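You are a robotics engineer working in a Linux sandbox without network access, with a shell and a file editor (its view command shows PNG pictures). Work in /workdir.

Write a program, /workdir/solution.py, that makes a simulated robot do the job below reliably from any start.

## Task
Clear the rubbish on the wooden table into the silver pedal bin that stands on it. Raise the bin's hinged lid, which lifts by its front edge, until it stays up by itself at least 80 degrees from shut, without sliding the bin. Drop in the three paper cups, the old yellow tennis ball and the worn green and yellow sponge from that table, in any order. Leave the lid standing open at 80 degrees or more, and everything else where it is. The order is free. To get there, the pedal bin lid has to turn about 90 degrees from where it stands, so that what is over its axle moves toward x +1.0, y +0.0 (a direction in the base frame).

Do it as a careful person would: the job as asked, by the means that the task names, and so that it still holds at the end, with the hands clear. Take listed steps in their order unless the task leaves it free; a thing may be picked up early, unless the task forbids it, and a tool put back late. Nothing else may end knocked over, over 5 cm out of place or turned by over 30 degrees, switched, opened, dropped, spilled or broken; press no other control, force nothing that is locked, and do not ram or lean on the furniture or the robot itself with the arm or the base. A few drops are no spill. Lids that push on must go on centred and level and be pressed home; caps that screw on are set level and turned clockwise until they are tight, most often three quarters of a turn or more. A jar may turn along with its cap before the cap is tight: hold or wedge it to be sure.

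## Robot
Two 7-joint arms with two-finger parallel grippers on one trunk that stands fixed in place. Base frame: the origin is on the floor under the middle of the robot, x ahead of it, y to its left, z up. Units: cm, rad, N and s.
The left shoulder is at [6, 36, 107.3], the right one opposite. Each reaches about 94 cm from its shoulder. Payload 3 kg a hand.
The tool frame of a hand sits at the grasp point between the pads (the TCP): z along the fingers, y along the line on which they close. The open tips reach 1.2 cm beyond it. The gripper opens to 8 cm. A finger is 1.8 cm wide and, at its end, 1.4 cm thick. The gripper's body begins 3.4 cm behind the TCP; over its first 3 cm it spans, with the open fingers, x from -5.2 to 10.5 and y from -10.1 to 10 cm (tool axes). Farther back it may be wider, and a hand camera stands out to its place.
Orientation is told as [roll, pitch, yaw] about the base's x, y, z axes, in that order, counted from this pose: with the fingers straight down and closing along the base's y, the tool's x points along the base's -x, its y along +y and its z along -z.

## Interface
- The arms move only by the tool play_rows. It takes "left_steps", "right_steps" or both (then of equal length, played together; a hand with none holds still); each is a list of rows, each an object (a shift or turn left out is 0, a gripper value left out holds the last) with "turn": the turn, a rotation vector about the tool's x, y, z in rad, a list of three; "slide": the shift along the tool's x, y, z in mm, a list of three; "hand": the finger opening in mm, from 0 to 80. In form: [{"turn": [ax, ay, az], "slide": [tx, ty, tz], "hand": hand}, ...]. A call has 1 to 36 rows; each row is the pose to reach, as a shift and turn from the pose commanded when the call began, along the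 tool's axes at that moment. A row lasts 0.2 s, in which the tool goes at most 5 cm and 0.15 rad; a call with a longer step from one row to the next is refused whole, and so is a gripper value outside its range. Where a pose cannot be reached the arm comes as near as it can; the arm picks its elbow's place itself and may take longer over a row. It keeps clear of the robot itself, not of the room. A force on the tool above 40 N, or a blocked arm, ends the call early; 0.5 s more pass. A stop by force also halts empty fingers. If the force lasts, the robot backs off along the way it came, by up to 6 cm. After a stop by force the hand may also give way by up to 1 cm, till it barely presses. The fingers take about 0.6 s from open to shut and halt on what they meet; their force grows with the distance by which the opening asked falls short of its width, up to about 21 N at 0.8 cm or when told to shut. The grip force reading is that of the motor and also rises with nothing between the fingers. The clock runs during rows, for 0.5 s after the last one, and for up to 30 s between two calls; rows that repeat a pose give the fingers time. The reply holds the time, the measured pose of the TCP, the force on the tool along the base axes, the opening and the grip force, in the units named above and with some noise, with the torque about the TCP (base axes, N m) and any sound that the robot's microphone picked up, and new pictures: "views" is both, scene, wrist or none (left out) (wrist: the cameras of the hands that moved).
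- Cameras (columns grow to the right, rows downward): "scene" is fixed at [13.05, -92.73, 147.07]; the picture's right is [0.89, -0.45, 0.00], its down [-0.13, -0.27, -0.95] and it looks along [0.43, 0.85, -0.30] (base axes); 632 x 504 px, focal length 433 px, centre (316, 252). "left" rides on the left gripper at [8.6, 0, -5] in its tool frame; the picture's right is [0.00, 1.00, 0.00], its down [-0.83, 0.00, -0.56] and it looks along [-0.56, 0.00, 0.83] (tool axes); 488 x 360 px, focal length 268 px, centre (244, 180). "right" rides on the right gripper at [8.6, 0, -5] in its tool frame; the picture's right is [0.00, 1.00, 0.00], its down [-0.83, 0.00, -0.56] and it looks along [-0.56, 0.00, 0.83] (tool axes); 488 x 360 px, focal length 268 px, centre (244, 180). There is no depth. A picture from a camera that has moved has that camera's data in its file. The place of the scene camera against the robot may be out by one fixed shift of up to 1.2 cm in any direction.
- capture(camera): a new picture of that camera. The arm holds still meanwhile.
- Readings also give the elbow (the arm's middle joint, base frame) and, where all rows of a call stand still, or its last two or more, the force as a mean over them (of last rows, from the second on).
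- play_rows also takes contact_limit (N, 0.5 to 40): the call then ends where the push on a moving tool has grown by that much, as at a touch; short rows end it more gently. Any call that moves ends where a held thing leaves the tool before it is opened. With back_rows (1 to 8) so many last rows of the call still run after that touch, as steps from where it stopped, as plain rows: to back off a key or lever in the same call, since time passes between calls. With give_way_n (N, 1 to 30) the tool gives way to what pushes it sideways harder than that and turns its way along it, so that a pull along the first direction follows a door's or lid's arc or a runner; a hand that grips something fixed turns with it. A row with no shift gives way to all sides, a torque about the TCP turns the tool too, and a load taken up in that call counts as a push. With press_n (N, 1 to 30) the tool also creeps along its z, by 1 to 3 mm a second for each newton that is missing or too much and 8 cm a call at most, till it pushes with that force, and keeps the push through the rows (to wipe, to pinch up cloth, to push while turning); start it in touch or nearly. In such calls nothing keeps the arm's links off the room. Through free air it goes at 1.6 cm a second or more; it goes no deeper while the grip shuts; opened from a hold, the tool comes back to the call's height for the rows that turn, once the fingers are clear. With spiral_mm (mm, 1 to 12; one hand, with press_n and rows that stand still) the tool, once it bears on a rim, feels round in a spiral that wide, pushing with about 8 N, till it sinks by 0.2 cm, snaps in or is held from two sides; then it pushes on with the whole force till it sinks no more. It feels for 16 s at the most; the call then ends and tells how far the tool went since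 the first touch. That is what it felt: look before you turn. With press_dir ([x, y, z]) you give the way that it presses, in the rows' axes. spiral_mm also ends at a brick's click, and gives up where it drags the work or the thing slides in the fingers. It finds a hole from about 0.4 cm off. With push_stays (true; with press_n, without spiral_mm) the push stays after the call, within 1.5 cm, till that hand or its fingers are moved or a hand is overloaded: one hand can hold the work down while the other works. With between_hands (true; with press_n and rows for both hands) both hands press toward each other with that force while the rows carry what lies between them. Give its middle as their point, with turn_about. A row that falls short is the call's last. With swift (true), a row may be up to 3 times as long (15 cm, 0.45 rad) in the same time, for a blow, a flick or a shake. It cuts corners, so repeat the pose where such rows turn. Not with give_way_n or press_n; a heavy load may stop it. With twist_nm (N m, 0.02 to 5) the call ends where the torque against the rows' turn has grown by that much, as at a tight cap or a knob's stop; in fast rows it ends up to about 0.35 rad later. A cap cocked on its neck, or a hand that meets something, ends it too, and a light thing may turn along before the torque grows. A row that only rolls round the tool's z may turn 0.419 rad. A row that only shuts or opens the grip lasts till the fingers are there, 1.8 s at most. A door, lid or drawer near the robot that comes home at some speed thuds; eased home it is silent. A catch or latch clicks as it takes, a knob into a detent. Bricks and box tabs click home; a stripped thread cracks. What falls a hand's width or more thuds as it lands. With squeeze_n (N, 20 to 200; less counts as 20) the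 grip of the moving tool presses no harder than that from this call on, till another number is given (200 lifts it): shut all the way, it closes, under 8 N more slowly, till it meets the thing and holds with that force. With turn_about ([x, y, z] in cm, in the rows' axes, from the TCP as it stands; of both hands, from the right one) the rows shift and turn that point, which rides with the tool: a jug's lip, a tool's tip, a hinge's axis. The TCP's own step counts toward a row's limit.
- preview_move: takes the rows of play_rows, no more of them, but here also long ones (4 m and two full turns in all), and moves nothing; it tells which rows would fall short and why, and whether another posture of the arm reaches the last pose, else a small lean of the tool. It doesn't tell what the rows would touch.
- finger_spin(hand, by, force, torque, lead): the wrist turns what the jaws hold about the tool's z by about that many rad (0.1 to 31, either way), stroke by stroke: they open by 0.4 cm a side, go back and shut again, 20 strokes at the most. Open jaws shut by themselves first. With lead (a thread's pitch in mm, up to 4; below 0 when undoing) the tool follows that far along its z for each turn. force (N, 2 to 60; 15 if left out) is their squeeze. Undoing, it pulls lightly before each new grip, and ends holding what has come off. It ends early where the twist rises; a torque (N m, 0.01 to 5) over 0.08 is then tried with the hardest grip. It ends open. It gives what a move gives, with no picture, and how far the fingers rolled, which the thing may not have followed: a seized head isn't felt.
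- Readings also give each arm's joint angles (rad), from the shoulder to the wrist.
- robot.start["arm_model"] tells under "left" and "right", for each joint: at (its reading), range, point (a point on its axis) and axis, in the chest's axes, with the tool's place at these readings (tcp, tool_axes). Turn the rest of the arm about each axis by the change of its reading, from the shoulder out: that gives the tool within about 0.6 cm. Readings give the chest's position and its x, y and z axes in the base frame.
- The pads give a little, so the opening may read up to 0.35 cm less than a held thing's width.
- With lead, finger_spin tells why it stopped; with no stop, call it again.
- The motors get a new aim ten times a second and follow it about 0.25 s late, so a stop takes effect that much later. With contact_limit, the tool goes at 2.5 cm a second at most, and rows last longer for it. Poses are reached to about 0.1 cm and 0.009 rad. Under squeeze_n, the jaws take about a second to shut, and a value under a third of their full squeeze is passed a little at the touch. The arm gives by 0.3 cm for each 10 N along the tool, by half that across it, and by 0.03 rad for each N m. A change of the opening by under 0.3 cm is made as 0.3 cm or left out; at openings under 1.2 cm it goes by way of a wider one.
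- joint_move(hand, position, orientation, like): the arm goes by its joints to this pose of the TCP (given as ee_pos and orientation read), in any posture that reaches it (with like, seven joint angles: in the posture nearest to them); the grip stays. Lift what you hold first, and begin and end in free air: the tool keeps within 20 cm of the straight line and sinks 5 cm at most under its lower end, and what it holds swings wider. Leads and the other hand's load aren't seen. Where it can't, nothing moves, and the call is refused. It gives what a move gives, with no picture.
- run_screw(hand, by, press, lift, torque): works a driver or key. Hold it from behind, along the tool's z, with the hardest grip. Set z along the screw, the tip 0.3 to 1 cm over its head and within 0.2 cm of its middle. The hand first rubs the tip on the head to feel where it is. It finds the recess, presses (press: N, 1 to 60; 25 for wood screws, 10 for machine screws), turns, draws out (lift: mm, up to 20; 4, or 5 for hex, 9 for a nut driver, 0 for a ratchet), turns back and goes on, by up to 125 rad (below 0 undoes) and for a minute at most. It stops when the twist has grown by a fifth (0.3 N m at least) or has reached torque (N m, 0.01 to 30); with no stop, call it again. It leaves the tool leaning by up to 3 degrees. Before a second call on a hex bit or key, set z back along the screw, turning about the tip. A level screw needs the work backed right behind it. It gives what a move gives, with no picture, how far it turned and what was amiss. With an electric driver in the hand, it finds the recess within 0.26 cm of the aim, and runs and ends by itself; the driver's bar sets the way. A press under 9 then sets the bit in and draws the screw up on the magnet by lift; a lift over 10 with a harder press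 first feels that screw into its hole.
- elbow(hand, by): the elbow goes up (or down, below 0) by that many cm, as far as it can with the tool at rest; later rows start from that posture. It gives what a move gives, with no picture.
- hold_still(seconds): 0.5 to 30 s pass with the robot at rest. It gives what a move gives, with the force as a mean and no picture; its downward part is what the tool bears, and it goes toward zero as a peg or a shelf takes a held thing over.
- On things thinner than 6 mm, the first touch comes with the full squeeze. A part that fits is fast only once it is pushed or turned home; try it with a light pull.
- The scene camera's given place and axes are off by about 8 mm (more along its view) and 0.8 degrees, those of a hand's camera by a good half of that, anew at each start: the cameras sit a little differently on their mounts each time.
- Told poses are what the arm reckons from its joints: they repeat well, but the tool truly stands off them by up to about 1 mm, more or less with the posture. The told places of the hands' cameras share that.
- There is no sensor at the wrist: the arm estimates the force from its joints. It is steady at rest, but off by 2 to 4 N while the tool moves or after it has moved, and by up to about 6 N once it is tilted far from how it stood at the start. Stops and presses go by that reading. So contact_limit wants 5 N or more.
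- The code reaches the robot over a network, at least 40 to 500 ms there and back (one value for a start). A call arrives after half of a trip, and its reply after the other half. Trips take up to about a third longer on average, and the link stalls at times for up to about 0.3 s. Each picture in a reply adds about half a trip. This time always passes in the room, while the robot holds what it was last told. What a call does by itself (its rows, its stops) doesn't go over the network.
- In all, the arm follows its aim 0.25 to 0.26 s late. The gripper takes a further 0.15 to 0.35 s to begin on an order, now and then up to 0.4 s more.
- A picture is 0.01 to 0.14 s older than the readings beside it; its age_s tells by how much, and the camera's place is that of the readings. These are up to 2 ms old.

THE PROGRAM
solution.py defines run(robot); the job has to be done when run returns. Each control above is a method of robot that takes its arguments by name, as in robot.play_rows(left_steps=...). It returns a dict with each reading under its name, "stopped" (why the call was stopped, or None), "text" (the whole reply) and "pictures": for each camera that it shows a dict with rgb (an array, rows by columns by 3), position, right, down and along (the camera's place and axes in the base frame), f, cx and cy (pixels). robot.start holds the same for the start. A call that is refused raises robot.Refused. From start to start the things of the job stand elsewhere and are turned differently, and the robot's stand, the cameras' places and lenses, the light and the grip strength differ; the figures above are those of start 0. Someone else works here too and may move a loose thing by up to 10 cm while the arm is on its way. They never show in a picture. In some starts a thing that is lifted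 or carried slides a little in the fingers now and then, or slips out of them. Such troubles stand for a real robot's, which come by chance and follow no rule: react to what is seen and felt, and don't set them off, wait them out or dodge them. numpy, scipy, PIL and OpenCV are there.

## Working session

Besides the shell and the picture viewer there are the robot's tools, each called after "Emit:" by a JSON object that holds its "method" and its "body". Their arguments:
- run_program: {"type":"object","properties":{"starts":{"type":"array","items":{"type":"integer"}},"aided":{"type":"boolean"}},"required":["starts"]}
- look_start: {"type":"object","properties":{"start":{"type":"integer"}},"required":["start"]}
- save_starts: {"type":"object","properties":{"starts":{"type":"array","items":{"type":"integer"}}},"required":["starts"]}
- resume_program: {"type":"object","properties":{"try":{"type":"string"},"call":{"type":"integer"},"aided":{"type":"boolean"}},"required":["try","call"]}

Start 0 reads:
time_s: 0.0
left_ee_pos: [32.19, 9.63, 148.19]
left_orientation: [0.0, 0.0, -0.002]
left_contact_force: [0.0, 0.0, 0.0]
left_wrist_torque: [0.0, 0.0, 0.0]
left_width: 8.0
left_finger_force: 0.0
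left_joint angles: [0.464, -0.208, 0.239, 1.152, 0.061, 2.19, 0.733]
left_elbow: [6.29, 33.61, 139.89]
right_ee_pos: [29.05, -16.81, 148.17]
right_orientation: [-0.002, 0.0, 0.002]
right_contact_force: [0.0, 0.0, 0.0]
right_wrist_torque: [0.0, 0.0, 0.0]
right_width: 8.0
right_finger_force: 0.1
right_joint angles: [0.466, -0.414, 0.126, 1.347, 0.059, 2.204, 0.616]
right_elbow: [0.9, -37.4, 139.52]
chest position: [0.02, 0.0, 107.28]
chest axes: [[1.0, -0.0004, 0.0], [0.0004, 1.0, 0.0], [0.0, 0.0, 1.0]]
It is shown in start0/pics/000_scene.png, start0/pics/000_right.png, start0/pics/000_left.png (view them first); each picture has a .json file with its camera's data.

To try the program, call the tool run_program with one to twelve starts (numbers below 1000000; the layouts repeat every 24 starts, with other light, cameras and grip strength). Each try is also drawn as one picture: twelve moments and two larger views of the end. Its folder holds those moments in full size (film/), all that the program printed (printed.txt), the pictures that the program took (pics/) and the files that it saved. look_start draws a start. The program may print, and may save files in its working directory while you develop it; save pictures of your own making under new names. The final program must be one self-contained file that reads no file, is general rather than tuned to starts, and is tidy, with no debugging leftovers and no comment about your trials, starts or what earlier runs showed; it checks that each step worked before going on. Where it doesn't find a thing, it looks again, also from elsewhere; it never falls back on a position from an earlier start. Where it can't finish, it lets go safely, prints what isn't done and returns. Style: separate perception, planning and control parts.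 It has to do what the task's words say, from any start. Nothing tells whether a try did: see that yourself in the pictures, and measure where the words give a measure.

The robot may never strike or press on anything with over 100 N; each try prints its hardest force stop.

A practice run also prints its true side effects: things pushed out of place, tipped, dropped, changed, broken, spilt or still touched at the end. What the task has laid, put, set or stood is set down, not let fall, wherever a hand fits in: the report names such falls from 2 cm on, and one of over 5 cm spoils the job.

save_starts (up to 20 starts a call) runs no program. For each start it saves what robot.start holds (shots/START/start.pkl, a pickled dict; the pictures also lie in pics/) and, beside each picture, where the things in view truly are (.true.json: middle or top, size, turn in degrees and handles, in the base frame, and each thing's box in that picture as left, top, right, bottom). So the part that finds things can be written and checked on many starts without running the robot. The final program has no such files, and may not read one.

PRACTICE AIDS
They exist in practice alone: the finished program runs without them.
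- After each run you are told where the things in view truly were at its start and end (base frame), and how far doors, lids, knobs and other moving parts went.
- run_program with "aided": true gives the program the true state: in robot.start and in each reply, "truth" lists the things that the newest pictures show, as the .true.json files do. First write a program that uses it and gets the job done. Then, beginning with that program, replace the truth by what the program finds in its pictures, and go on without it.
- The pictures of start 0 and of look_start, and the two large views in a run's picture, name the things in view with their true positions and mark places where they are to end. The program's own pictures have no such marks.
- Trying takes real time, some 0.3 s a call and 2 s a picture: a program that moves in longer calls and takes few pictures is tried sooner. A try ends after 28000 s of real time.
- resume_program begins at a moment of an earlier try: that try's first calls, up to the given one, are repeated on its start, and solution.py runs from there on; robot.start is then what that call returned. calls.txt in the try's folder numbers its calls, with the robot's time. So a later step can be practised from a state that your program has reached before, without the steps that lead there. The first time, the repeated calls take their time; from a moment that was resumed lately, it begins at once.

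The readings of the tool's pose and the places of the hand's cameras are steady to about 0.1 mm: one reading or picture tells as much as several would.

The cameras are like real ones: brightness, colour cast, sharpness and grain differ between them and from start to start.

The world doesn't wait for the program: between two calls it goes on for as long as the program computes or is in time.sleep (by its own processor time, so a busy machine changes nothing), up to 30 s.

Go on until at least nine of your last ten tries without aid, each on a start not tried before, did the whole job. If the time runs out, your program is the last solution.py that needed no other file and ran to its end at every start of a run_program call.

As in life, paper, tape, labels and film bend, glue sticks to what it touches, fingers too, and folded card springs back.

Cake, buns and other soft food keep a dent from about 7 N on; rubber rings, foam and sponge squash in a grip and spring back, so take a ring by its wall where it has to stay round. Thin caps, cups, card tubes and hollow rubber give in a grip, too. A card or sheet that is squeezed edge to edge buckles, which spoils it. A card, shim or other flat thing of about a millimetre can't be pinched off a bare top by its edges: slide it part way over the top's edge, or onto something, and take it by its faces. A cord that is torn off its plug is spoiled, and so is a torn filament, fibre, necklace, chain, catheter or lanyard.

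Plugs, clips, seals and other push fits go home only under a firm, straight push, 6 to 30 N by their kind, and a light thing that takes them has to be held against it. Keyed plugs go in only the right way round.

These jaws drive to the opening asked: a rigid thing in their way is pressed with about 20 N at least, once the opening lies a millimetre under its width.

```bash
cd /workdir; ls -laR . | head -50; cat start0/pics/*.json; nproc; free -g; python3 -V; pip list 2>/dev/null
```

```text
.:
total 16
drwxr-xr-x  4 agent agent 4096 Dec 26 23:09 .
drwxr-xr-x 22 root  root  4096 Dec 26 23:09 ..
drwxr-xr-x  2 agent agent 4096 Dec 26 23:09 pics
drwxr-xr-x  3 agent agent 4096 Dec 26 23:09 start0

./pics:
total 8
drwxr-xr-x 2 agent agent 4096 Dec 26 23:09 .
drwxr-xr-x 4 agent agent 4096 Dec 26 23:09 ..

./start0:
total 12
drwxr-xr-x 3 agent agent 4096 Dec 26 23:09 .
drwxr-xr-x 4 agent agent 4096 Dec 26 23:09 ..
drwxr-xr-x 2 agent agent 4096 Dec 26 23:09 pics

./start0/pics:
total 996
drwxr-xr-x 2 agent agent   4096 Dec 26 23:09 .
drwxr-xr-x 3 agent agent   4096 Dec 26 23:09 ..
-rw-r--r-- 1 agent agent    193 Jan  1  1970 000_left.json
-rw-r--r-- 1 agent agent 272710 Jan  1  1970 000_left.png
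-rw-r--r-- 1 agent agent    196 Jan  1  1970 000_right.json
-rw-r--r-- 1 agent agent 245132 Jan  1  1970 000_right.png
-rw-r--r-- 1 agent agent    196 Jan  1  1970 000_scene.json
-rw-r--r-- 1 agent agent 478823 Jan  1  1970 000_scene.png
{"position": [23.57, 9.63, 153.27], "right": [0.0004, 1.0, -0.0008], "down": [0.8268, 0.0001, 0.5624], "along": [0.5624, -0.0008, -0.8268], "f": 268.3, "cx": 244.0, "cy": 180.0, "age_s": 0.016}{"position": [20.51, -16.82, 153.17], "right": [-0.0017, 1.0, -0.0023], "down": [0.8266, 0.0027, 0.5629], "along": [0.5629, -0.0009, -0.8266], "f": 268.3, "cx": 244.0, "cy": 180.0, "age_s": 0.015}{"position": [13.05, -92.73, 147.07], "right": [0.8939, -0.4483, 0.0], "down": [-0.1344, -0.2679, -0.954], "along": [0.4277, 0.8528, -0.2997], "f": 433.0, "cx": 316.0, "cy": 252.0, "age_s": 0.044}2
               total        used        free      shared  buff/cache   available
Mem:               3           0           3           0           0           3
Swap:              0           0           0
Python 3.13.15
```

View /workdir/start0/pics/000_scene.png

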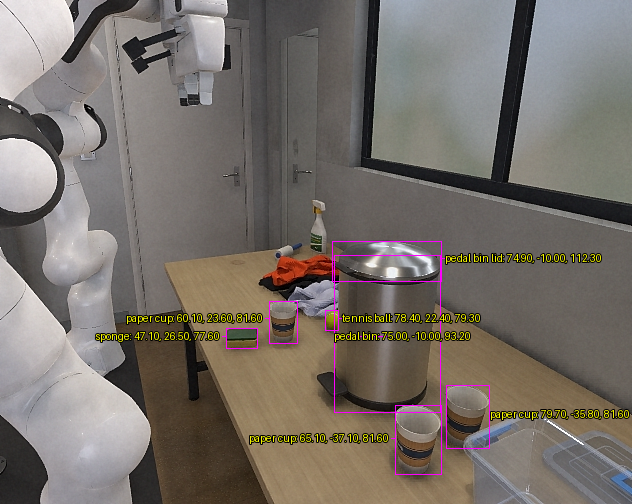

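View /workdir/start0/pics/000_right.png

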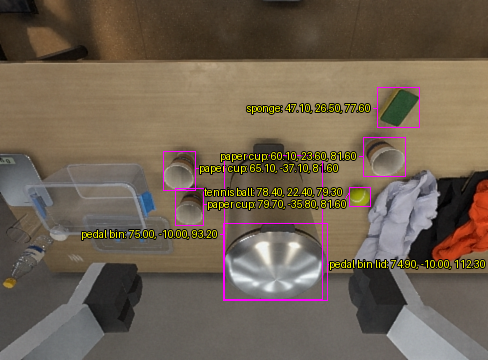

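View /workdir/start0/pics/000_left.png

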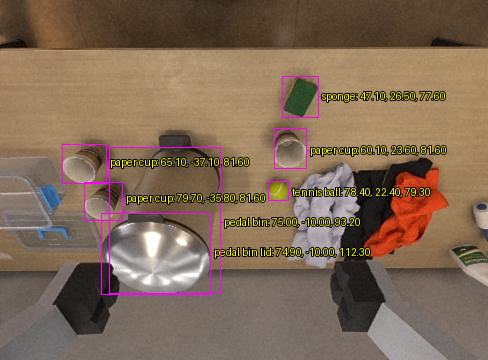

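Emit:
{"method": "save_starts", "body": {"starts": [0,1,2,3,4,5,6,7,8,9,10,11,12,13,14,15,16,17,18,19]}}

```text
shots/0: start.pkl, pics/000_scene.true.json, pics/000_right.true.json, pics/000_left.true.json
shots/1: start.pkl, pics/000_scene.true.json, pics/000_right.true.json, pics/000_left.true.json
shots/2: start.pkl, pics/000_scene.true.json, pics/000_right.true.json, pics/000_left.true.json
shots/3: start.pkl, pics/000_scene.true.json, pics/000_right.true.json, pics/000_left.true.json
shots/4: start.pkl, pics/000_scene.true.json, pics/000_right.true.json, pics/000_left.true.json
shots/5: start.pkl, pics/000_scene.true.json, pics/000_right.true.json, pics/000_left.true.json
shots/6: start.pkl, pics/000_scene.true.json, pics/000_right.true.json, pics/000_left.true.json
shots/7: start.pkl, pics/000_scene.true.json, pics/000_right.true.json, pics/000_left.true.json
shots/8: start.pkl, pics/000_scene.true.json, pics/000_right.true.json, pics/000_left.true.json
shots/9: start.pkl, pics/000_scene.true.json, pics/000_right.true.json, pics/000_left.true.json
shots/10: start.pkl, pics/000_scene.true.json, pics/000_right.true.json, pics/000_left.true.json
shots/11: start.pkl, pics/000_scene.true.json, pics/000_right.true.json, pics/000_left.true.json
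shots/12: start.pkl, pics/000_scene.true.json, pics/000_right.true.json, pics/000_left.true.json
shots/13: start.pkl, pics/000_scene.true.json, pics/000_right.true.json, pics/000_left.true.json
shots/14: start.pkl, pics/000_scene.true.json, pics/000_right.true.json, pics/000_left.true.json
shots/15: start.pkl, pics/000_scene.true.json, pics/000_right.true.json, pics/000_left.true.json
shots/16: start.pkl, pics/000_scene.true.json, pics/000_right.true.json, pics/000_left.true.json
shots/17: start.pkl, pics/000_scene.true.json, pics/000_right.true.json, pics/000_left.true.json
shots/18: start.pkl, pics/000_scene.true.json, pics/000_right.true.json, pics/000_left.true.json
shots/19: start.pkl, pics/000_scene.true.json, pics/000_right.true.json, pics/000_left.true.json
```

```bash
cd /workdir; ls -R shots | head -30; python3 -c "
import numpy, scipy, cv2, PIL; print(numpy.__version__, scipy.__version__, cv2.__version__, PIL.__version__)
try:
    import matplotlib; print('mpl')
except Exception as e: print(e)
"
```

```text
shots:
0
1
10
11
12
13
14
15
16
17
18
19
2
3
4
5
6
7
8
9

shots/0:
pics
start.pkl

shots/0/pics:
000_left.json
000_left.png
000_left.true.json
2.3.5 1.16.1 4.12.0 12.3.0
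No module named 'matplotlib'
```

```bash
cd /workdir; cat shots/0/pics/*.true.json; python3 -c "
import pickle, numpy as np
s=pickle.load(open('shots/0/start.pkl','rb'))
for k,v in s.items():
    if k=='pictures':
        for c,p in v.items(): print(c,{a:(b.shape if a=='rgb' else b) for a,b in p.items()})
    else: print(k,':',v)
"
```

```text
{"time_s": 0.0, "things": [{"name": "pedal bin lid", "centre": [74.9, -10.0, 112.3], "handles": [[61.3, -10.0, 111.1]], "moves": "turns", "axis": [0.0, 1.0, 0.0], "pivot": [87.5, -10.0, 110.9], "now": -0.0, "shut_open": [0.0, 94.0], "box": [101, 213, 210, 294]}, {"name": "paper cup", "centre": [65.1, -37.1, 81.6], "size": [9.0, 8.8, 11.2], "yaw": -116.0, "tilt": 0, "foot_top_z": [76.0, 87.2], "box": [62, 144, 106, 183]}, {"name": "pedal bin", "centre": [75.0, -10.0, 93.2], "size": [25.0, 25.0, 34.5], "yaw": -90.0, "tilt": 0, "foot_top_z": [76.0, 110.5], "box": [109, 147, 220, 293]}, {"name": "paper cup", "centre": [60.1, 23.6, 81.6], "size": [9.0, 8.8, 11.2], "yaw": 112.0, "tilt": 0, "foot_top_z": [76.0, 87.2], "box": [274, 128, 306, 168]}, {"name": "paper cup", "centre": [79.7, -35.8, 81.6], "size": [9.0, 8.8, 11.2], "yaw": -142.0, "tilt": 0, "foot_top_z": [76.0, 87.2], "box": [84, 182, 122, 220]}, {"name": "tennis ball", "centre": [78.4, 22.4, 79.3], "size": [6.6, 6.6, 6.6], "yaw": 37.0, "tilt": 0, "foot_top_z": [76.0, 82.6], "box": [268, 181, 288, 200]}, {"name": "sponge", "centre": [47.1, 26.5, 77.6], "corners": [[50.2, 22.1, 77.7], [52.4, 27.7, 76.3], [44.0, 30.9, 76.3], [41.9, 25.3, 76.3]], "top_z": 79.2, "box": [282, 76, 318, 117]}]}{"time_s": 0.0, "things": [{"name": "pedal bin lid", "centre": [74.9, -10.0, 112.3], "handles": [[61.3, -10.0, 111.1]], "moves": "turns", "axis": [0.0, 1.0, 0.0], "pivot": [87.5, -10.0, 110.9],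 "now": -0.0, "shut_open": [0.0, 94.0], "box": [223, 223, 327, 300]}, {"name": "paper cup", "centre": [65.1, -37.1, 81.6], "size": [9.0, 8.8, 11.2], "yaw": -116.0, "tilt": 0, "foot_top_z": [76.0, 87.2], "box": [163, 151, 195, 190]}, {"name": "pedal bin", "centre": [75.0, -10.0, 93.2], "size": [25.0, 25.0, 34.5], "yaw": -90.0, "tilt": 0, "foot_top_z": [76.0, 110.5], "box": [224, 155, 322, 299]}, {"name": "paper cup", "centre": [60.1, 23.6, 81.6], "size": [9.0, 8.8, 11.2], "yaw": 112.0, "tilt": 0, "foot_top_z": [76.0, 87.2], "box": [363, 137, 405, 176]}, {"name": "paper cup", "centre": [79.7, -35.8, 81.6], "size": [9.0, 8.8, 11.2], "yaw": -142.0, "tilt": 0, "foot_top_z": [76.0, 87.2], "box": [175, 188, 203, 225]}, {"name": "tennis ball", "centre": [78.4, 22.4, 79.3], "size": [6.6, 6.6, 6.6], "yaw": 37.0, "tilt": 0, "foot_top_z": [76.0, 82.6], "box": [349, 187, 370, 206]}, {"name": "sponge", "centre": [47.1, 26.5, 77.6], "corners": [[50.2, 22.1, 77.7], [52.4, 27.7, 76.3], [44.0, 30.9, 76.3], [41.9, 25.3, 76.3]], "top_z": 79.2, "box": [377, 87, 419, 127]}]}{"time_s": 0.0, "things": [{"name": "pedal bin lid", "centre": [74.9, -10.0, 112.3], "handles": [[61.3, -10.0, 111.1]], "moves": "turns", "axis": [0.0, 1.0, 0.0], "pivot": [87.5, -10.0, 110.9], "now": -0.0, "shut_open": [0.0, 94.0], "box": [332, 241, 441, 281]}, {"name": "paper cup", "centre": [65.1, -37.1, 81.6], "size": [9.0, 8.8, 11.2], "yaw": -116.0, "tilt": 0, "foot_top_z": [76.0, 87.2], "box": [395, 405, 441, 474]}, {"name": "pedal bin", "centre": [75.0, -10.0, 93.2], "size": [25.0, 25.0, 34.5], "yaw": -90.0, "tilt": 0, "foot_top_z": [76.0, 110.5], "box": [334, 255, 440, 412]}, {"name": "paper cup", "centre": [60.1, 23.6, 81.6], "size": [9.0, 8.8, 11.2], "yaw": 112.0, "tilt": 0, "foot_top_z": [76.0, 87.2], "box": [269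, 301, 297, 343]}, {"name": "paper cup", "centre": [79.7, -35.8, 81.6], "size": [9.0, 8.8, 11.2], "yaw": -142.0, "tilt": 0, "foot_top_z": [76.0, 87.2], "box": [446, 385, 489, 448]}, {"name": "tennis ball", "centre": [78.4, 22.4, 79.3], "size": [6.6, 6.6, 6.6], "yaw": 37.0, "tilt": 0, "foot_top_z": [76.0, 82.6], "box": [325, 310, 338, 330]}, {"name": "sponge", "centre": [47.1, 26.5, 77.6], "corners": [[50.2, 22.1, 77.7], [52.4, 27.7, 76.3], [44.0, 30.9, 76.3], [41.9, 25.3, 76.3]], "top_z": 79.2, "box": [226, 328, 257, 348]}]}stopped : None
text : time_s: 0.0
left_ee_pos: [32.19, 9.63, 148.19]
left_orientation: [0.0, 0.0, -0.002]
left_contact_force: [0.0, 0.0, 0.0]
left_wrist_torque: [0.0, 0.0, 0.0]
left_width: 8.0
left_finger_force: 0.0
left_joint angles: [0.464, -0.208, 0.239, 1.152, 0.061, 2.19, 0.733]
left_elbow: [6.29, 33.61, 139.89]
right_ee_pos: [29.05, -16.81, 148.17]
right_orientation: [-0.002, 0.0, 0.002]
right_contact_force: [0.0, 0.0, 0.0]
right_wrist_torque: [0.0, 0.0, 0.0]
right_width: 8.0
right_finger_force: 0.1
right_joint angles: [0.466, -0.414, 0.126, 1.347, 0.059, 2.204, 0.616]
right_elbow: [0.9, -37.4, 139.52]
chest position: [0.02, 0.0, 107.28]
chest axes: [[1.0, -0.0004, 0.0], [0.0004, 1.0, 0.0], [0.0, 0.0, 1.0]]
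time_s : 0.0
left_ee_pos : [32.19, 9.63, 148.19]
left_orientation : [0.0, 0.0, -0.002]
left_contact_force : [0.0, 0.0, 0.0]
left_wrist_torque : [0.0, 0.0, 0.0]
left_width : 8.0
left_finger_force : 0.0
left_joint angles : [0.464, -0.208, 0.239, 1.152, 0.061, 2.19, 0.733]
left_elbow : [6.29, 33.61, 139.89]
right_ee_pos : [29.05, -16.81, 148.17]
right_orientation : [-0.002, 0.0, 0.002]
right_contact_force : [0.0, 0.0, 0.0]
right_wrist_torque : [0.0, 0.0, 0.0]
right_width : 8.0
right_finger_force : 0.1
right_joint angles : [0.466, -0.414, 0.126, 1.347, 0.059, 2.204, 0.616]
right_elbow : [0.9, -37.4, 139.52]
chest position : [0.02, 0.0, 107.28]
chest axes : [[1.0, -0.0004, 0.0], [0.0004, 1.0, 0.0], [0.0, 0.0, 1.0]]
scene {'position': array([ 13.05, -92.73, 147.07]), 'right': array([ 0.8939, -0.4483,  0.    ]), 'down': array([-0.1344, -0.2679, -0.954 ]), 'along': array([ 0.4277,  0.8528, -0.2997]), 'f': 433.0, 'cx': 316.0, 'cy': 252.0, 'age_s': 0.044, 'rgb': (504, 632, 3)}
right {'position': array([ 20.51, -16.82, 153.17]), 'right': array([-0.0017,  1.    , -0.0023]), 'down': array([0.8266, 0.0027, 0.5629]), 'along': array([ 0.5629, -0.0009, -0.8266]), 'f': 268.3, 'cx': 244.0, 'cy': 180.0, 'age_s': 0.015, 'rgb': (360, 488, 3)}
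left {'position': array([ 23.57,   9.63, 153.27]), 'right': array([ 4.e-04,  1.e+00, -8.e-04]), 'down': array([8.268e-01, 1.000e-04, 5.624e-01]), 'along': array([ 5.624e-01, -8.000e-04, -8.268e-01]), 'f': 268.3, 'cx': 244.0, 'cy': 180.0, 'age_s': 0.016, 'rgb': (360, 488, 3)}
arm_model : {'left': {'at': [0.46461, -0.207, 0.23946, 1.15122, 0.06056, 2.19039, 0.73374], 'range': [[-2.86234, 2.86234], [-1.72788, 1.72788], [-2.86234, 2.86234], [0.10472, 3.03687], [-2.86234, 2.86234], [-0.57596, 3.12414], [-3.64774, 2.07694]], 'point': [[6.0, 36.0, 0.0], [6.0, 36.0, 0.0], [0.19, 38.91, 30.92], [6.33, 33.65, 32.57], [25.65, 15.55, 61.59], [25.65, 15.55, 61.59], [32.18, 9.65, 50.89]], 'axis': [[0.0, 0.0, -1.0], [0.4481, 0.894, 0.0], [0.1838, -0.0921, -0.9786], [0.6428, 0.7645, 0.0488], [-0.6043, 0.5451, -0.5811], [0.6701, 0.7423, -0.0005], [0.0, 0.0006, 1.0]], 'slides': [False, False, False, False, False, False, False], 'tcp': [32.18, 9.64, 40.89], 'tool_axes': [[-1.0, 0.0005, 0.0], [0.0005, 1.0, -0.0006], [0.0, -0.0006, -1.0]]}, 'right': {'at': [0.46548, -0.41294, 0.12636, 1.34757, 0.05986, 2.20418, 0.61523], 'range': [[-2.86234, 2.86234], [-1.72788, 1.72788], [-2.86234, 2.86234], [0.10472, 3.03687], [-2.86234, 2.86234], [-0.57596, 3.12414], [-3.64774, 2.07694]], 'point': [[6.0, -36.0, 0.0], [6.0, -36.0, 0.0], [-5.33, -41.69, 28.94], [0.9, -37.4, 32.23], [21.87, -21.84, 61.57], [21.87, -21.84, 61.57], [29.05, -16.78, 50.86]], 'axis': [[0.0, 0.0, 1.0], [-0.4489, 0.8936, 0.0], [-0.3587, -0.1802, 0.9159], [-0.5485, 0.8346, -0.0506], [0.6572, 0.4677, 0.5911], [-0.5784, 0.8157, -0.0023], [0.0005, -0.0025, -1.0]], 'slides': [False, False, False, False, False, False, False], 'tcp': [29.06, -16.8, 40.86], 'tool_axes': [[-1.0, -0.0015, -0.0005], [-0.0015, 1.0, -0.0025], [0.0005, -0.0025,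 -1.0]]}}
```

```bash
cd /workdir; mkdir -p dev; cat > dev/mont.py <<'E'
import pickle, numpy as np, cv2, sys
def load(i): return pickle.load(open(f'/workdir/shots/{i}/start.pkl','rb'))
if __name__=='__main__':
    for g in range(5):
        rows=[]
        for i in range(4*g,4*g+4):
            s=load(i)
            ims=[s['pictures'][c]['rgb'] for c in ('scene','right','left')]
            ims[0]=cv2.resize(ims[0],(451,360),interpolation=cv2.INTER_AREA)
            r=np.hstack(ims).copy()
            cv2.putText(r,str(i),(5,25),0,0.9,(255,0,0),2)
            rows.append(r)
        cv2.imwrite(f'/workdir/dev/m{g}.png',np.vstack(rows)[...,::-1])
E
python3 dev/mont.py
```

```text
(no output)
```

View /workdir/dev/m0.png

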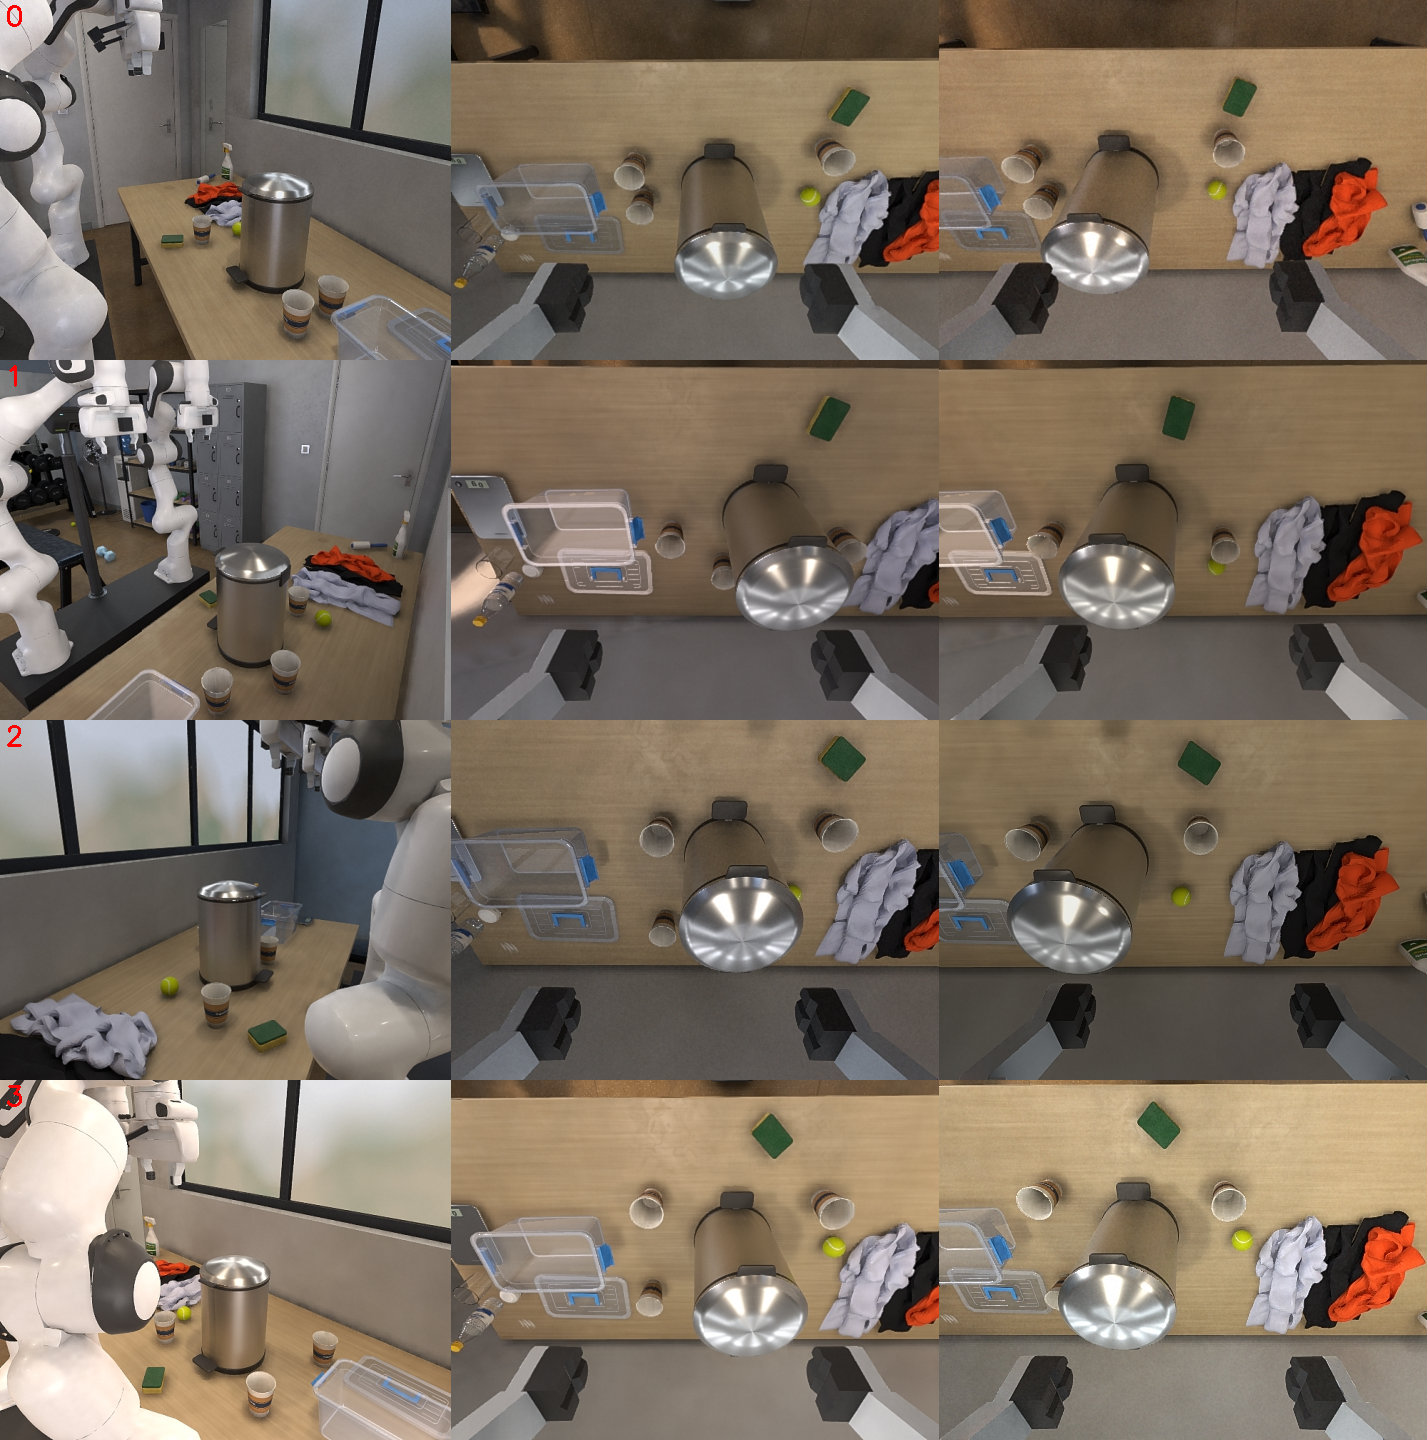

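View /workdir/dev/m1.png

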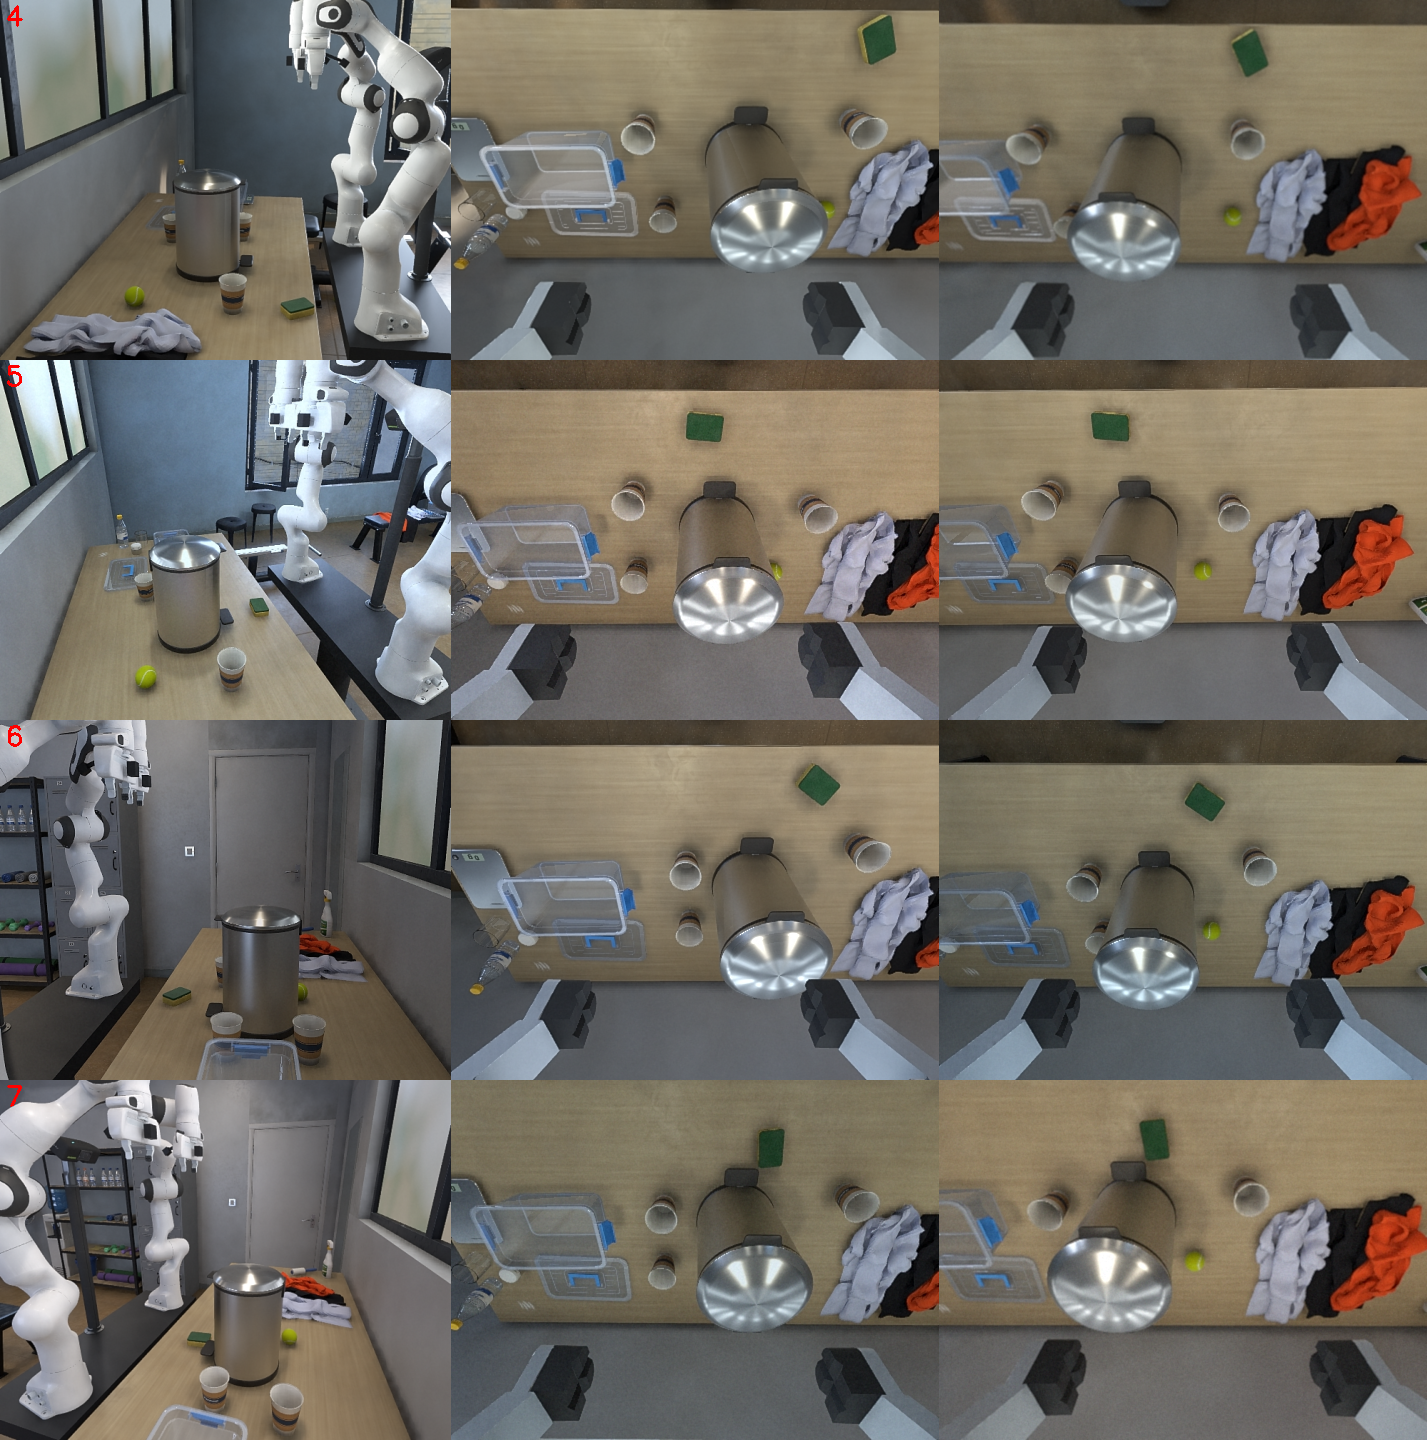

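```bash
cd /workdir; cat > dev/tr.py <<'E'
import json, sys
from mont import load
def truth(i):
    out=[]
    for c in ('scene','right','left'):
        for t in json.load(open(f'/workdir/shots/{i}/pics/000_{c}.true.json'))['things']:
            if not any(o['name']==t['name'] and o['centre']==t['centre'] for o in out): out.append(t)
    return out
if __name__=='__main__':
  for i in range(20):
    s=load(i); T=truth(i)
    print(i,'chest',s['chest position'],'L',s['left_ee_pos'],'R',s['right_ee_pos'])
    for t in sorted(T,key=lambda t:t['name']):
        n=t['name']
        if n=='pedal bin lid': print('   lid',t['centre'],t['handles'],t['axis'],t['pivot'],t['now'],t['shut_open'])
        elif n=='pedal bin': print('   bin',t['size'],t['yaw'],t['foot_top_z'],end='')
    print('   ',' '.join(f"{t['name'][-4:]}{t['centre']}{t.get('tilt','') or ''}" for t in sorted(T,key=lambda t:t['name']) if 'bin' not in t['name']))
E
cd dev; python3 tr.py
```

```text
0 chest [0.02, 0.0, 107.28] L [32.19, 9.63, 148.19] R [29.05, -16.81, 148.17]
   bin [25.0, 25.0, 34.5] -90.0 [76.0, 110.5]   lid [74.9, -10.0, 112.3] [[61.3, -10.0, 111.1]] [0.0, 1.0, 0.0] [87.5, -10.0, 110.9] -0.0 [0.0, 94.0]
     cup[65.1, -37.1, 81.6]  cup[60.1, 23.6, 81.6]  cup[79.7, -35.8, 81.6] onge[47.1, 26.5, 77.6] ball[78.4, 22.4, 79.3]
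1 chest [-0.01, -0.02, 107.3] L [32.71, 24.74, 148.26] R [31.75, -11.1, 148.18]
   bin [25.0, 25.0, 34.5] -90.0 [76.0, 110.5]   lid [64.9, 10.0, 112.3] [[51.3, 10.0, 111.1]] [0.0, 1.0, 0.0] [77.5, 10.0, 110.9] -0.0 [0.0, 94.0]
     cup[70.5, -18.7, 81.6]  cup[72.9, 37.2, 81.6]  cup[83.8, -1.3, 81.6] onge[36.2, 23.2, 77.6] ball[84.6, 35.8, 79.3]
2 chest [0.01, 0.02, 107.3] L [32.45, 8.63, 148.15] R [32.83, -24.7, 148.15]
   bin [25.0, 25.0, 34.5] -90.0 [76.0, 110.5]   lid [59.9, -15.0, 112.3] [[46.3, -15.0, 111.1]] [0.0, 1.0, 0.0] [72.5, -15.0, 110.9] -0.0 [0.0, 94.0]
     cup[51.0, -34.0, 81.6]  cup[49.3, 12.9, 81.6]  cup[84.0, -34.6, 81.6] onge[32.9, 12.4, 77.6] ball[72.4, 7.6, 79.3]
3 chest [0.01, -0.0, 107.3] L [32.35, 8.97, 148.19] R [29.22, -16.57, 148.22]
   bin [25.0, 25.0, 34.5] -90.0 [76.0, 110.5]   lid [64.9, -5.0, 112.3] [[51.3, -5.0, 111.1]] [0.0, 1.0, 0.0] [77.5, -5.0, 110.9] -0.0 [0.0, 94.0]
     cup[50.8, -29.8, 81.6]  cup[51.3, 20.8, 81.6]  cup[84.8, -32.5, 81.6] onge[33.7, 2.9, 77.6] ball[66.3, 27.5, 79.3]
4 chest [-0.01, -0.01, 107.29] L [28.41, 17.93, 148.2] R [31.77, -10.92, 148.17]
   bin [25.0, 25.0, 34.5] -90.0 [76.0, 110.5]   lid [64.9, 5.0, 112.3] [[51.3, 5.0, 111.1]] [0.0, 1.0, 0.0] [77.5, 5.0, 110.9] -0.0 [0.0, 94.0]
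     cup[54.2, -26.0, 81.6]  cup[52.4, 35.5, 81.6]  cup[84.4, -21.2, 81.6] onge[31.3, 34.8, 77.6] ball[85.3, 35.9, 79.3]
5 chest [0.01, -0.0, 107.32] L [32.36, 8.95, 148.18] R [30.98, -12.91, 148.18]
   bin [25.0, 25.0, 34.5] -90.0 [76.0, 110.5]   lid [69.9, -5.0, 112.3] [[56.3, -5.0, 111.1]] [0.0, 1.0, 0.0] [82.5, -5.0, 110.9] -0.0 [0.0, 94.0]
     cup[56.7, -30.5, 81.6]  cup[61.2, 23.6, 81.6]  cup[85.6, -32.6, 81.6] onge[38.2, -9.7, 77.6] ball[87.4, 16.1, 79.3]
6 chest [-0.01, -0.02, 107.31] L [27.96, 18.51, 148.25] R [32.62, -8.03, 148.16]
   bin [25.0, 25.0, 34.5] -90.0 [76.0, 110.5]   lid [69.9, 10.0, 112.3] [[56.3, 10.0, 111.1]] [0.0, 1.0, 0.0] [82.5, 10.0, 110.9] -0.0 [0.0, 94.0]
     cup[61.2, -10.7, 81.6]  cup[55.6, 40.3, 81.6]  cup[83.8, -9.9, 81.6] onge[38.9, 24.5, 77.6] ball[84.0, 29.1, 79.3]
7 chest [-0.0, 0.01, 107.31] L [31.91, 10.44, 148.12] R [28.67, -17.34, 150.58]
   bin [25.0, 25.0, 34.5] -90.0 [76.0, 110.5]   lid [59.9, -5.0, 112.3] [[46.3, -5.0, 111.1]] [0.0, 1.0, 0.0] [72.5, -5.0, 110.9] -0.0 [0.0, 94.0]
     cup[54.8, -27.4, 81.6]  cup[50.6, 27.3, 81.6]  cup[76.2, -28.5, 81.6] onge[37.7, 2.4, 77.6] ball[75.1, 13.4, 79.3]
8 chest [0.03, 0.0, 107.28] L [29.95, 15.25, 148.17] R [32.2, -9.8, 148.22]
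   bin [25.0, 25.0, 34.5] -90.0 [76.0, 110.5]   lid [64.9, 0.0, 112.3] [[51.3, 0.0, 111.1]] [0.0, 1.0, 0.0] [77.5, 0.0, 110.9] -0.0 [0.0, 94.0]
     cup[54.4, -20.9, 81.6]  cup[55.2, 21.5, 81.6]  cup[75.3, -22.3, 81.6] onge[33.4, 19.1, 77.6] ball[66.8, 18.3, 79.3]
9 chest [-0.02, -0.01, 107.28] L [29.3, 16.53, 148.27] R [31.58, -11.39, 148.14]
   bin [25.0, 25.0, 34.5] -90.0 [76.0, 110.5]   lid [69.9, 5.0, 112.3] [[56.3, 5.0, 111.1]] [0.0, 1.0, 0.0] [82.5, 5.0, 110.9] -0.0 [0.0, 94.0]
     cup[56.9, -24.0, 81.6]  cup[57.9, 40.6, 81.6]  cup[84.6, -22.2, 81.6] onge[38.3, 27.8, 77.6] ball[78.0, 38.7, 79.3]
10 chest [0.0, 0.0, 107.31] L [31.89, 10.47, 150.42] R [30.68, -13.7, 148.19]
   bin [25.0, 25.0, 34.5] -90.0 [76.0, 110.5]   lid [59.9, -5.0, 112.3] [[46.3, -5.0, 111.1]] [0.0, 1.0, 0.0] [72.5, -5.0, 110.9] -0.0 [0.0, 94.0]
     cup[46.2, -29.5, 81.6]  cup[60.3, 26.6, 81.6]  cup[85.4, -34.0, 81.6] onge[29.1, 2.4, 77.6] ball[81.1, 14.8, 79.3]
11 chest [-0.0, 0.01, 107.3] L [32.2, 9.61, 148.2] R [30.51, -14.02, 148.16]
   bin [25.0, 25.0, 34.5] -90.0 [76.0, 110.5]   lid [59.9, -5.0, 112.3] [[46.3, -5.0, 111.1]] [0.0, 1.0, 0.0] [72.5, -5.0, 110.9] -0.0 [0.0, 94.0]
     cup[51.7, -25.2, 81.6]  cup[52.2, 15.3, 81.6]  cup[67.0, -28.6, 81.6] onge[28.9, -0.1, 77.6] ball[46.3, 31.6, 79.3]
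12 chest [0.01, 0.01, 107.31] L [28.68, 17.51, 148.23] R [31.91, -10.41, 148.2]
   bin [25.0, 25.0, 34.5] -90.0 [76.0, 110.5]   lid [64.9, 0.0, 112.3] [[51.3, 0.0, 111.1]] [0.0, 1.0, 0.0] [77.5, 0.0, 110.9] -0.0 [0.0, 94.0]
     cup[60.2, -24.1, 81.6]  cup[50.5, 38.5, 81.6]  cup[72.4, -22.8, 81.6] onge[28.4, 34.1, 77.6] ball[68.6, 20.1, 79.3]
13 chest [0.02, 0.0, 107.29] L [30.96, 13.01, 148.2] R [30.67, -13.46, 148.16]
   bin [25.0, 25.0, 34.5] -90.0 [76.0, 110.5]   lid [74.9, 5.0, 112.3] [[61.3, 5.0, 111.1]] [0.0, 1.0, 0.0] [87.5, 5.0, 110.9] -0.0 [0.0, 94.0]
     cup[61.5, -26.2, 81.6]  cup[87.4, 28.7, 81.6]  cup[76.0, -21.3, 81.6] onge[53.8, 11.8, 77.6] ball[61.4, 41.0, 79.3]
14 chest [0.02, 0.0, 107.3] L [32.31, 9.3, 148.15] R [30.29, -14.51, 148.23]
   bin [25.0, 25.0, 34.5] -90.0 [76.0, 110.5]   lid [64.9, -10.0, 112.3] [[51.3, -10.0, 111.1]] [0.0, 1.0, 0.0] [77.5, -10.0, 110.9] -0.0 [0.0, 94.0]
     cup[56.1, -31.8, 81.6]  cup[54.2, 10.6, 81.6]  cup[88.9, -28.0, 81.6] onge[53.6, 25.7, 77.6] ball[70.1, 13.5, 79.3]
15 chest [0.01, -0.0, 107.29] L [29.23, 16.66, 148.15] R [31.46, -11.92, 148.16]
   bin [25.0, 25.0, 34.5] -90.0 [76.0, 110.5]   lid [64.9, 0.0, 112.3] [[51.3, 0.0, 111.1]] [0.0, 1.0, 0.0] [77.5, 0.0, 110.9] -0.0 [0.0, 94.0]
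     cup[58.2, -29.7, 81.6]  cup[71.9, 28.6, 81.6]  cup[81.2, -26.0, 81.6] onge[59.7, 22.0, 77.6] ball[52.7, 38.1, 79.3]
16 chest [-0.01, 0.01, 107.29] L [30.7, 13.46, 148.18] R [29.6, -15.85, 148.2]
   bin [25.0, 25.0, 34.5] -90.0 [76.0, 110.5]   lid [59.9, -5.0, 112.3] [[46.3, -5.0, 111.1]] [0.0, 1.0, 0.0] [72.5, -5.0, 110.9] -0.0 [0.0, 94.0]
     cup[61.7, -35.6, 81.6]  cup[46.1, 33.6, 81.6]  cup[80.7, -32.5, 81.6] onge[34.4, -14.3, 77.6] ball[66.6, 29.7, 79.3]
17 chest [-0.01, -0.0, 107.3] L [28.85, 17.34, 148.21] R [32.43, -8.78, 148.1]
   bin [25.0, 25.0, 34.5] -90.0 [76.0, 110.5]   lid [59.9, 10.0, 112.3] [[46.3, 10.0, 111.1]] [0.0, 1.0, 0.0] [72.5, 10.0, 110.9] -0.0 [0.0, 94.0]
     cup[47.5, -21.9, 81.6]  cup[51.6, 40.4, 81.6]  cup[59.6, -18.7, 81.6] onge[34.4, 11.9, 77.6] ball[64.2, 40.8, 79.3]
18 chest [0.0, -0.0, 107.31] L [25.94, 21.33, 151.24] R [33.44, -2.27, 148.15]
   bin [25.0, 25.0, 34.5] -90.0 [76.0, 110.5]   lid [59.9, 15.0, 112.3] [[46.3, 15.0, 111.1]] [0.0, 1.0, 0.0] [72.5, 15.0, 110.9] -0.0 [0.0, 94.0]
     cup[50.7, -9.0, 81.6]  cup[47.9, 42.0, 81.6]  cup[68.8, -7.0, 81.6] onge[26.6, 23.4, 77.6] ball[82.2, 40.9, 79.3]
19 chest [0.0, 0.01, 107.29] L [30.45, 14.09, 148.21] R [32.01, -10.1, 148.21]
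   bin [25.0, 25.0, 34.5] -90.0 [76.0, 110.5]   lid [59.9, -5.0, 112.3] [[46.3, -5.0, 111.1]] [0.0, 1.0, 0.0] [72.5, -5.0, 110.9] -0.0 [0.0, 94.0]
     cup[68.9, -29.7, 81.6]  cup[45.9, 26.9, 81.6]  cup[83.5, -23.5, 81.6] onge[28.9, 26.6, 77.6] ball[60.6, 21.6, 79.3]
```

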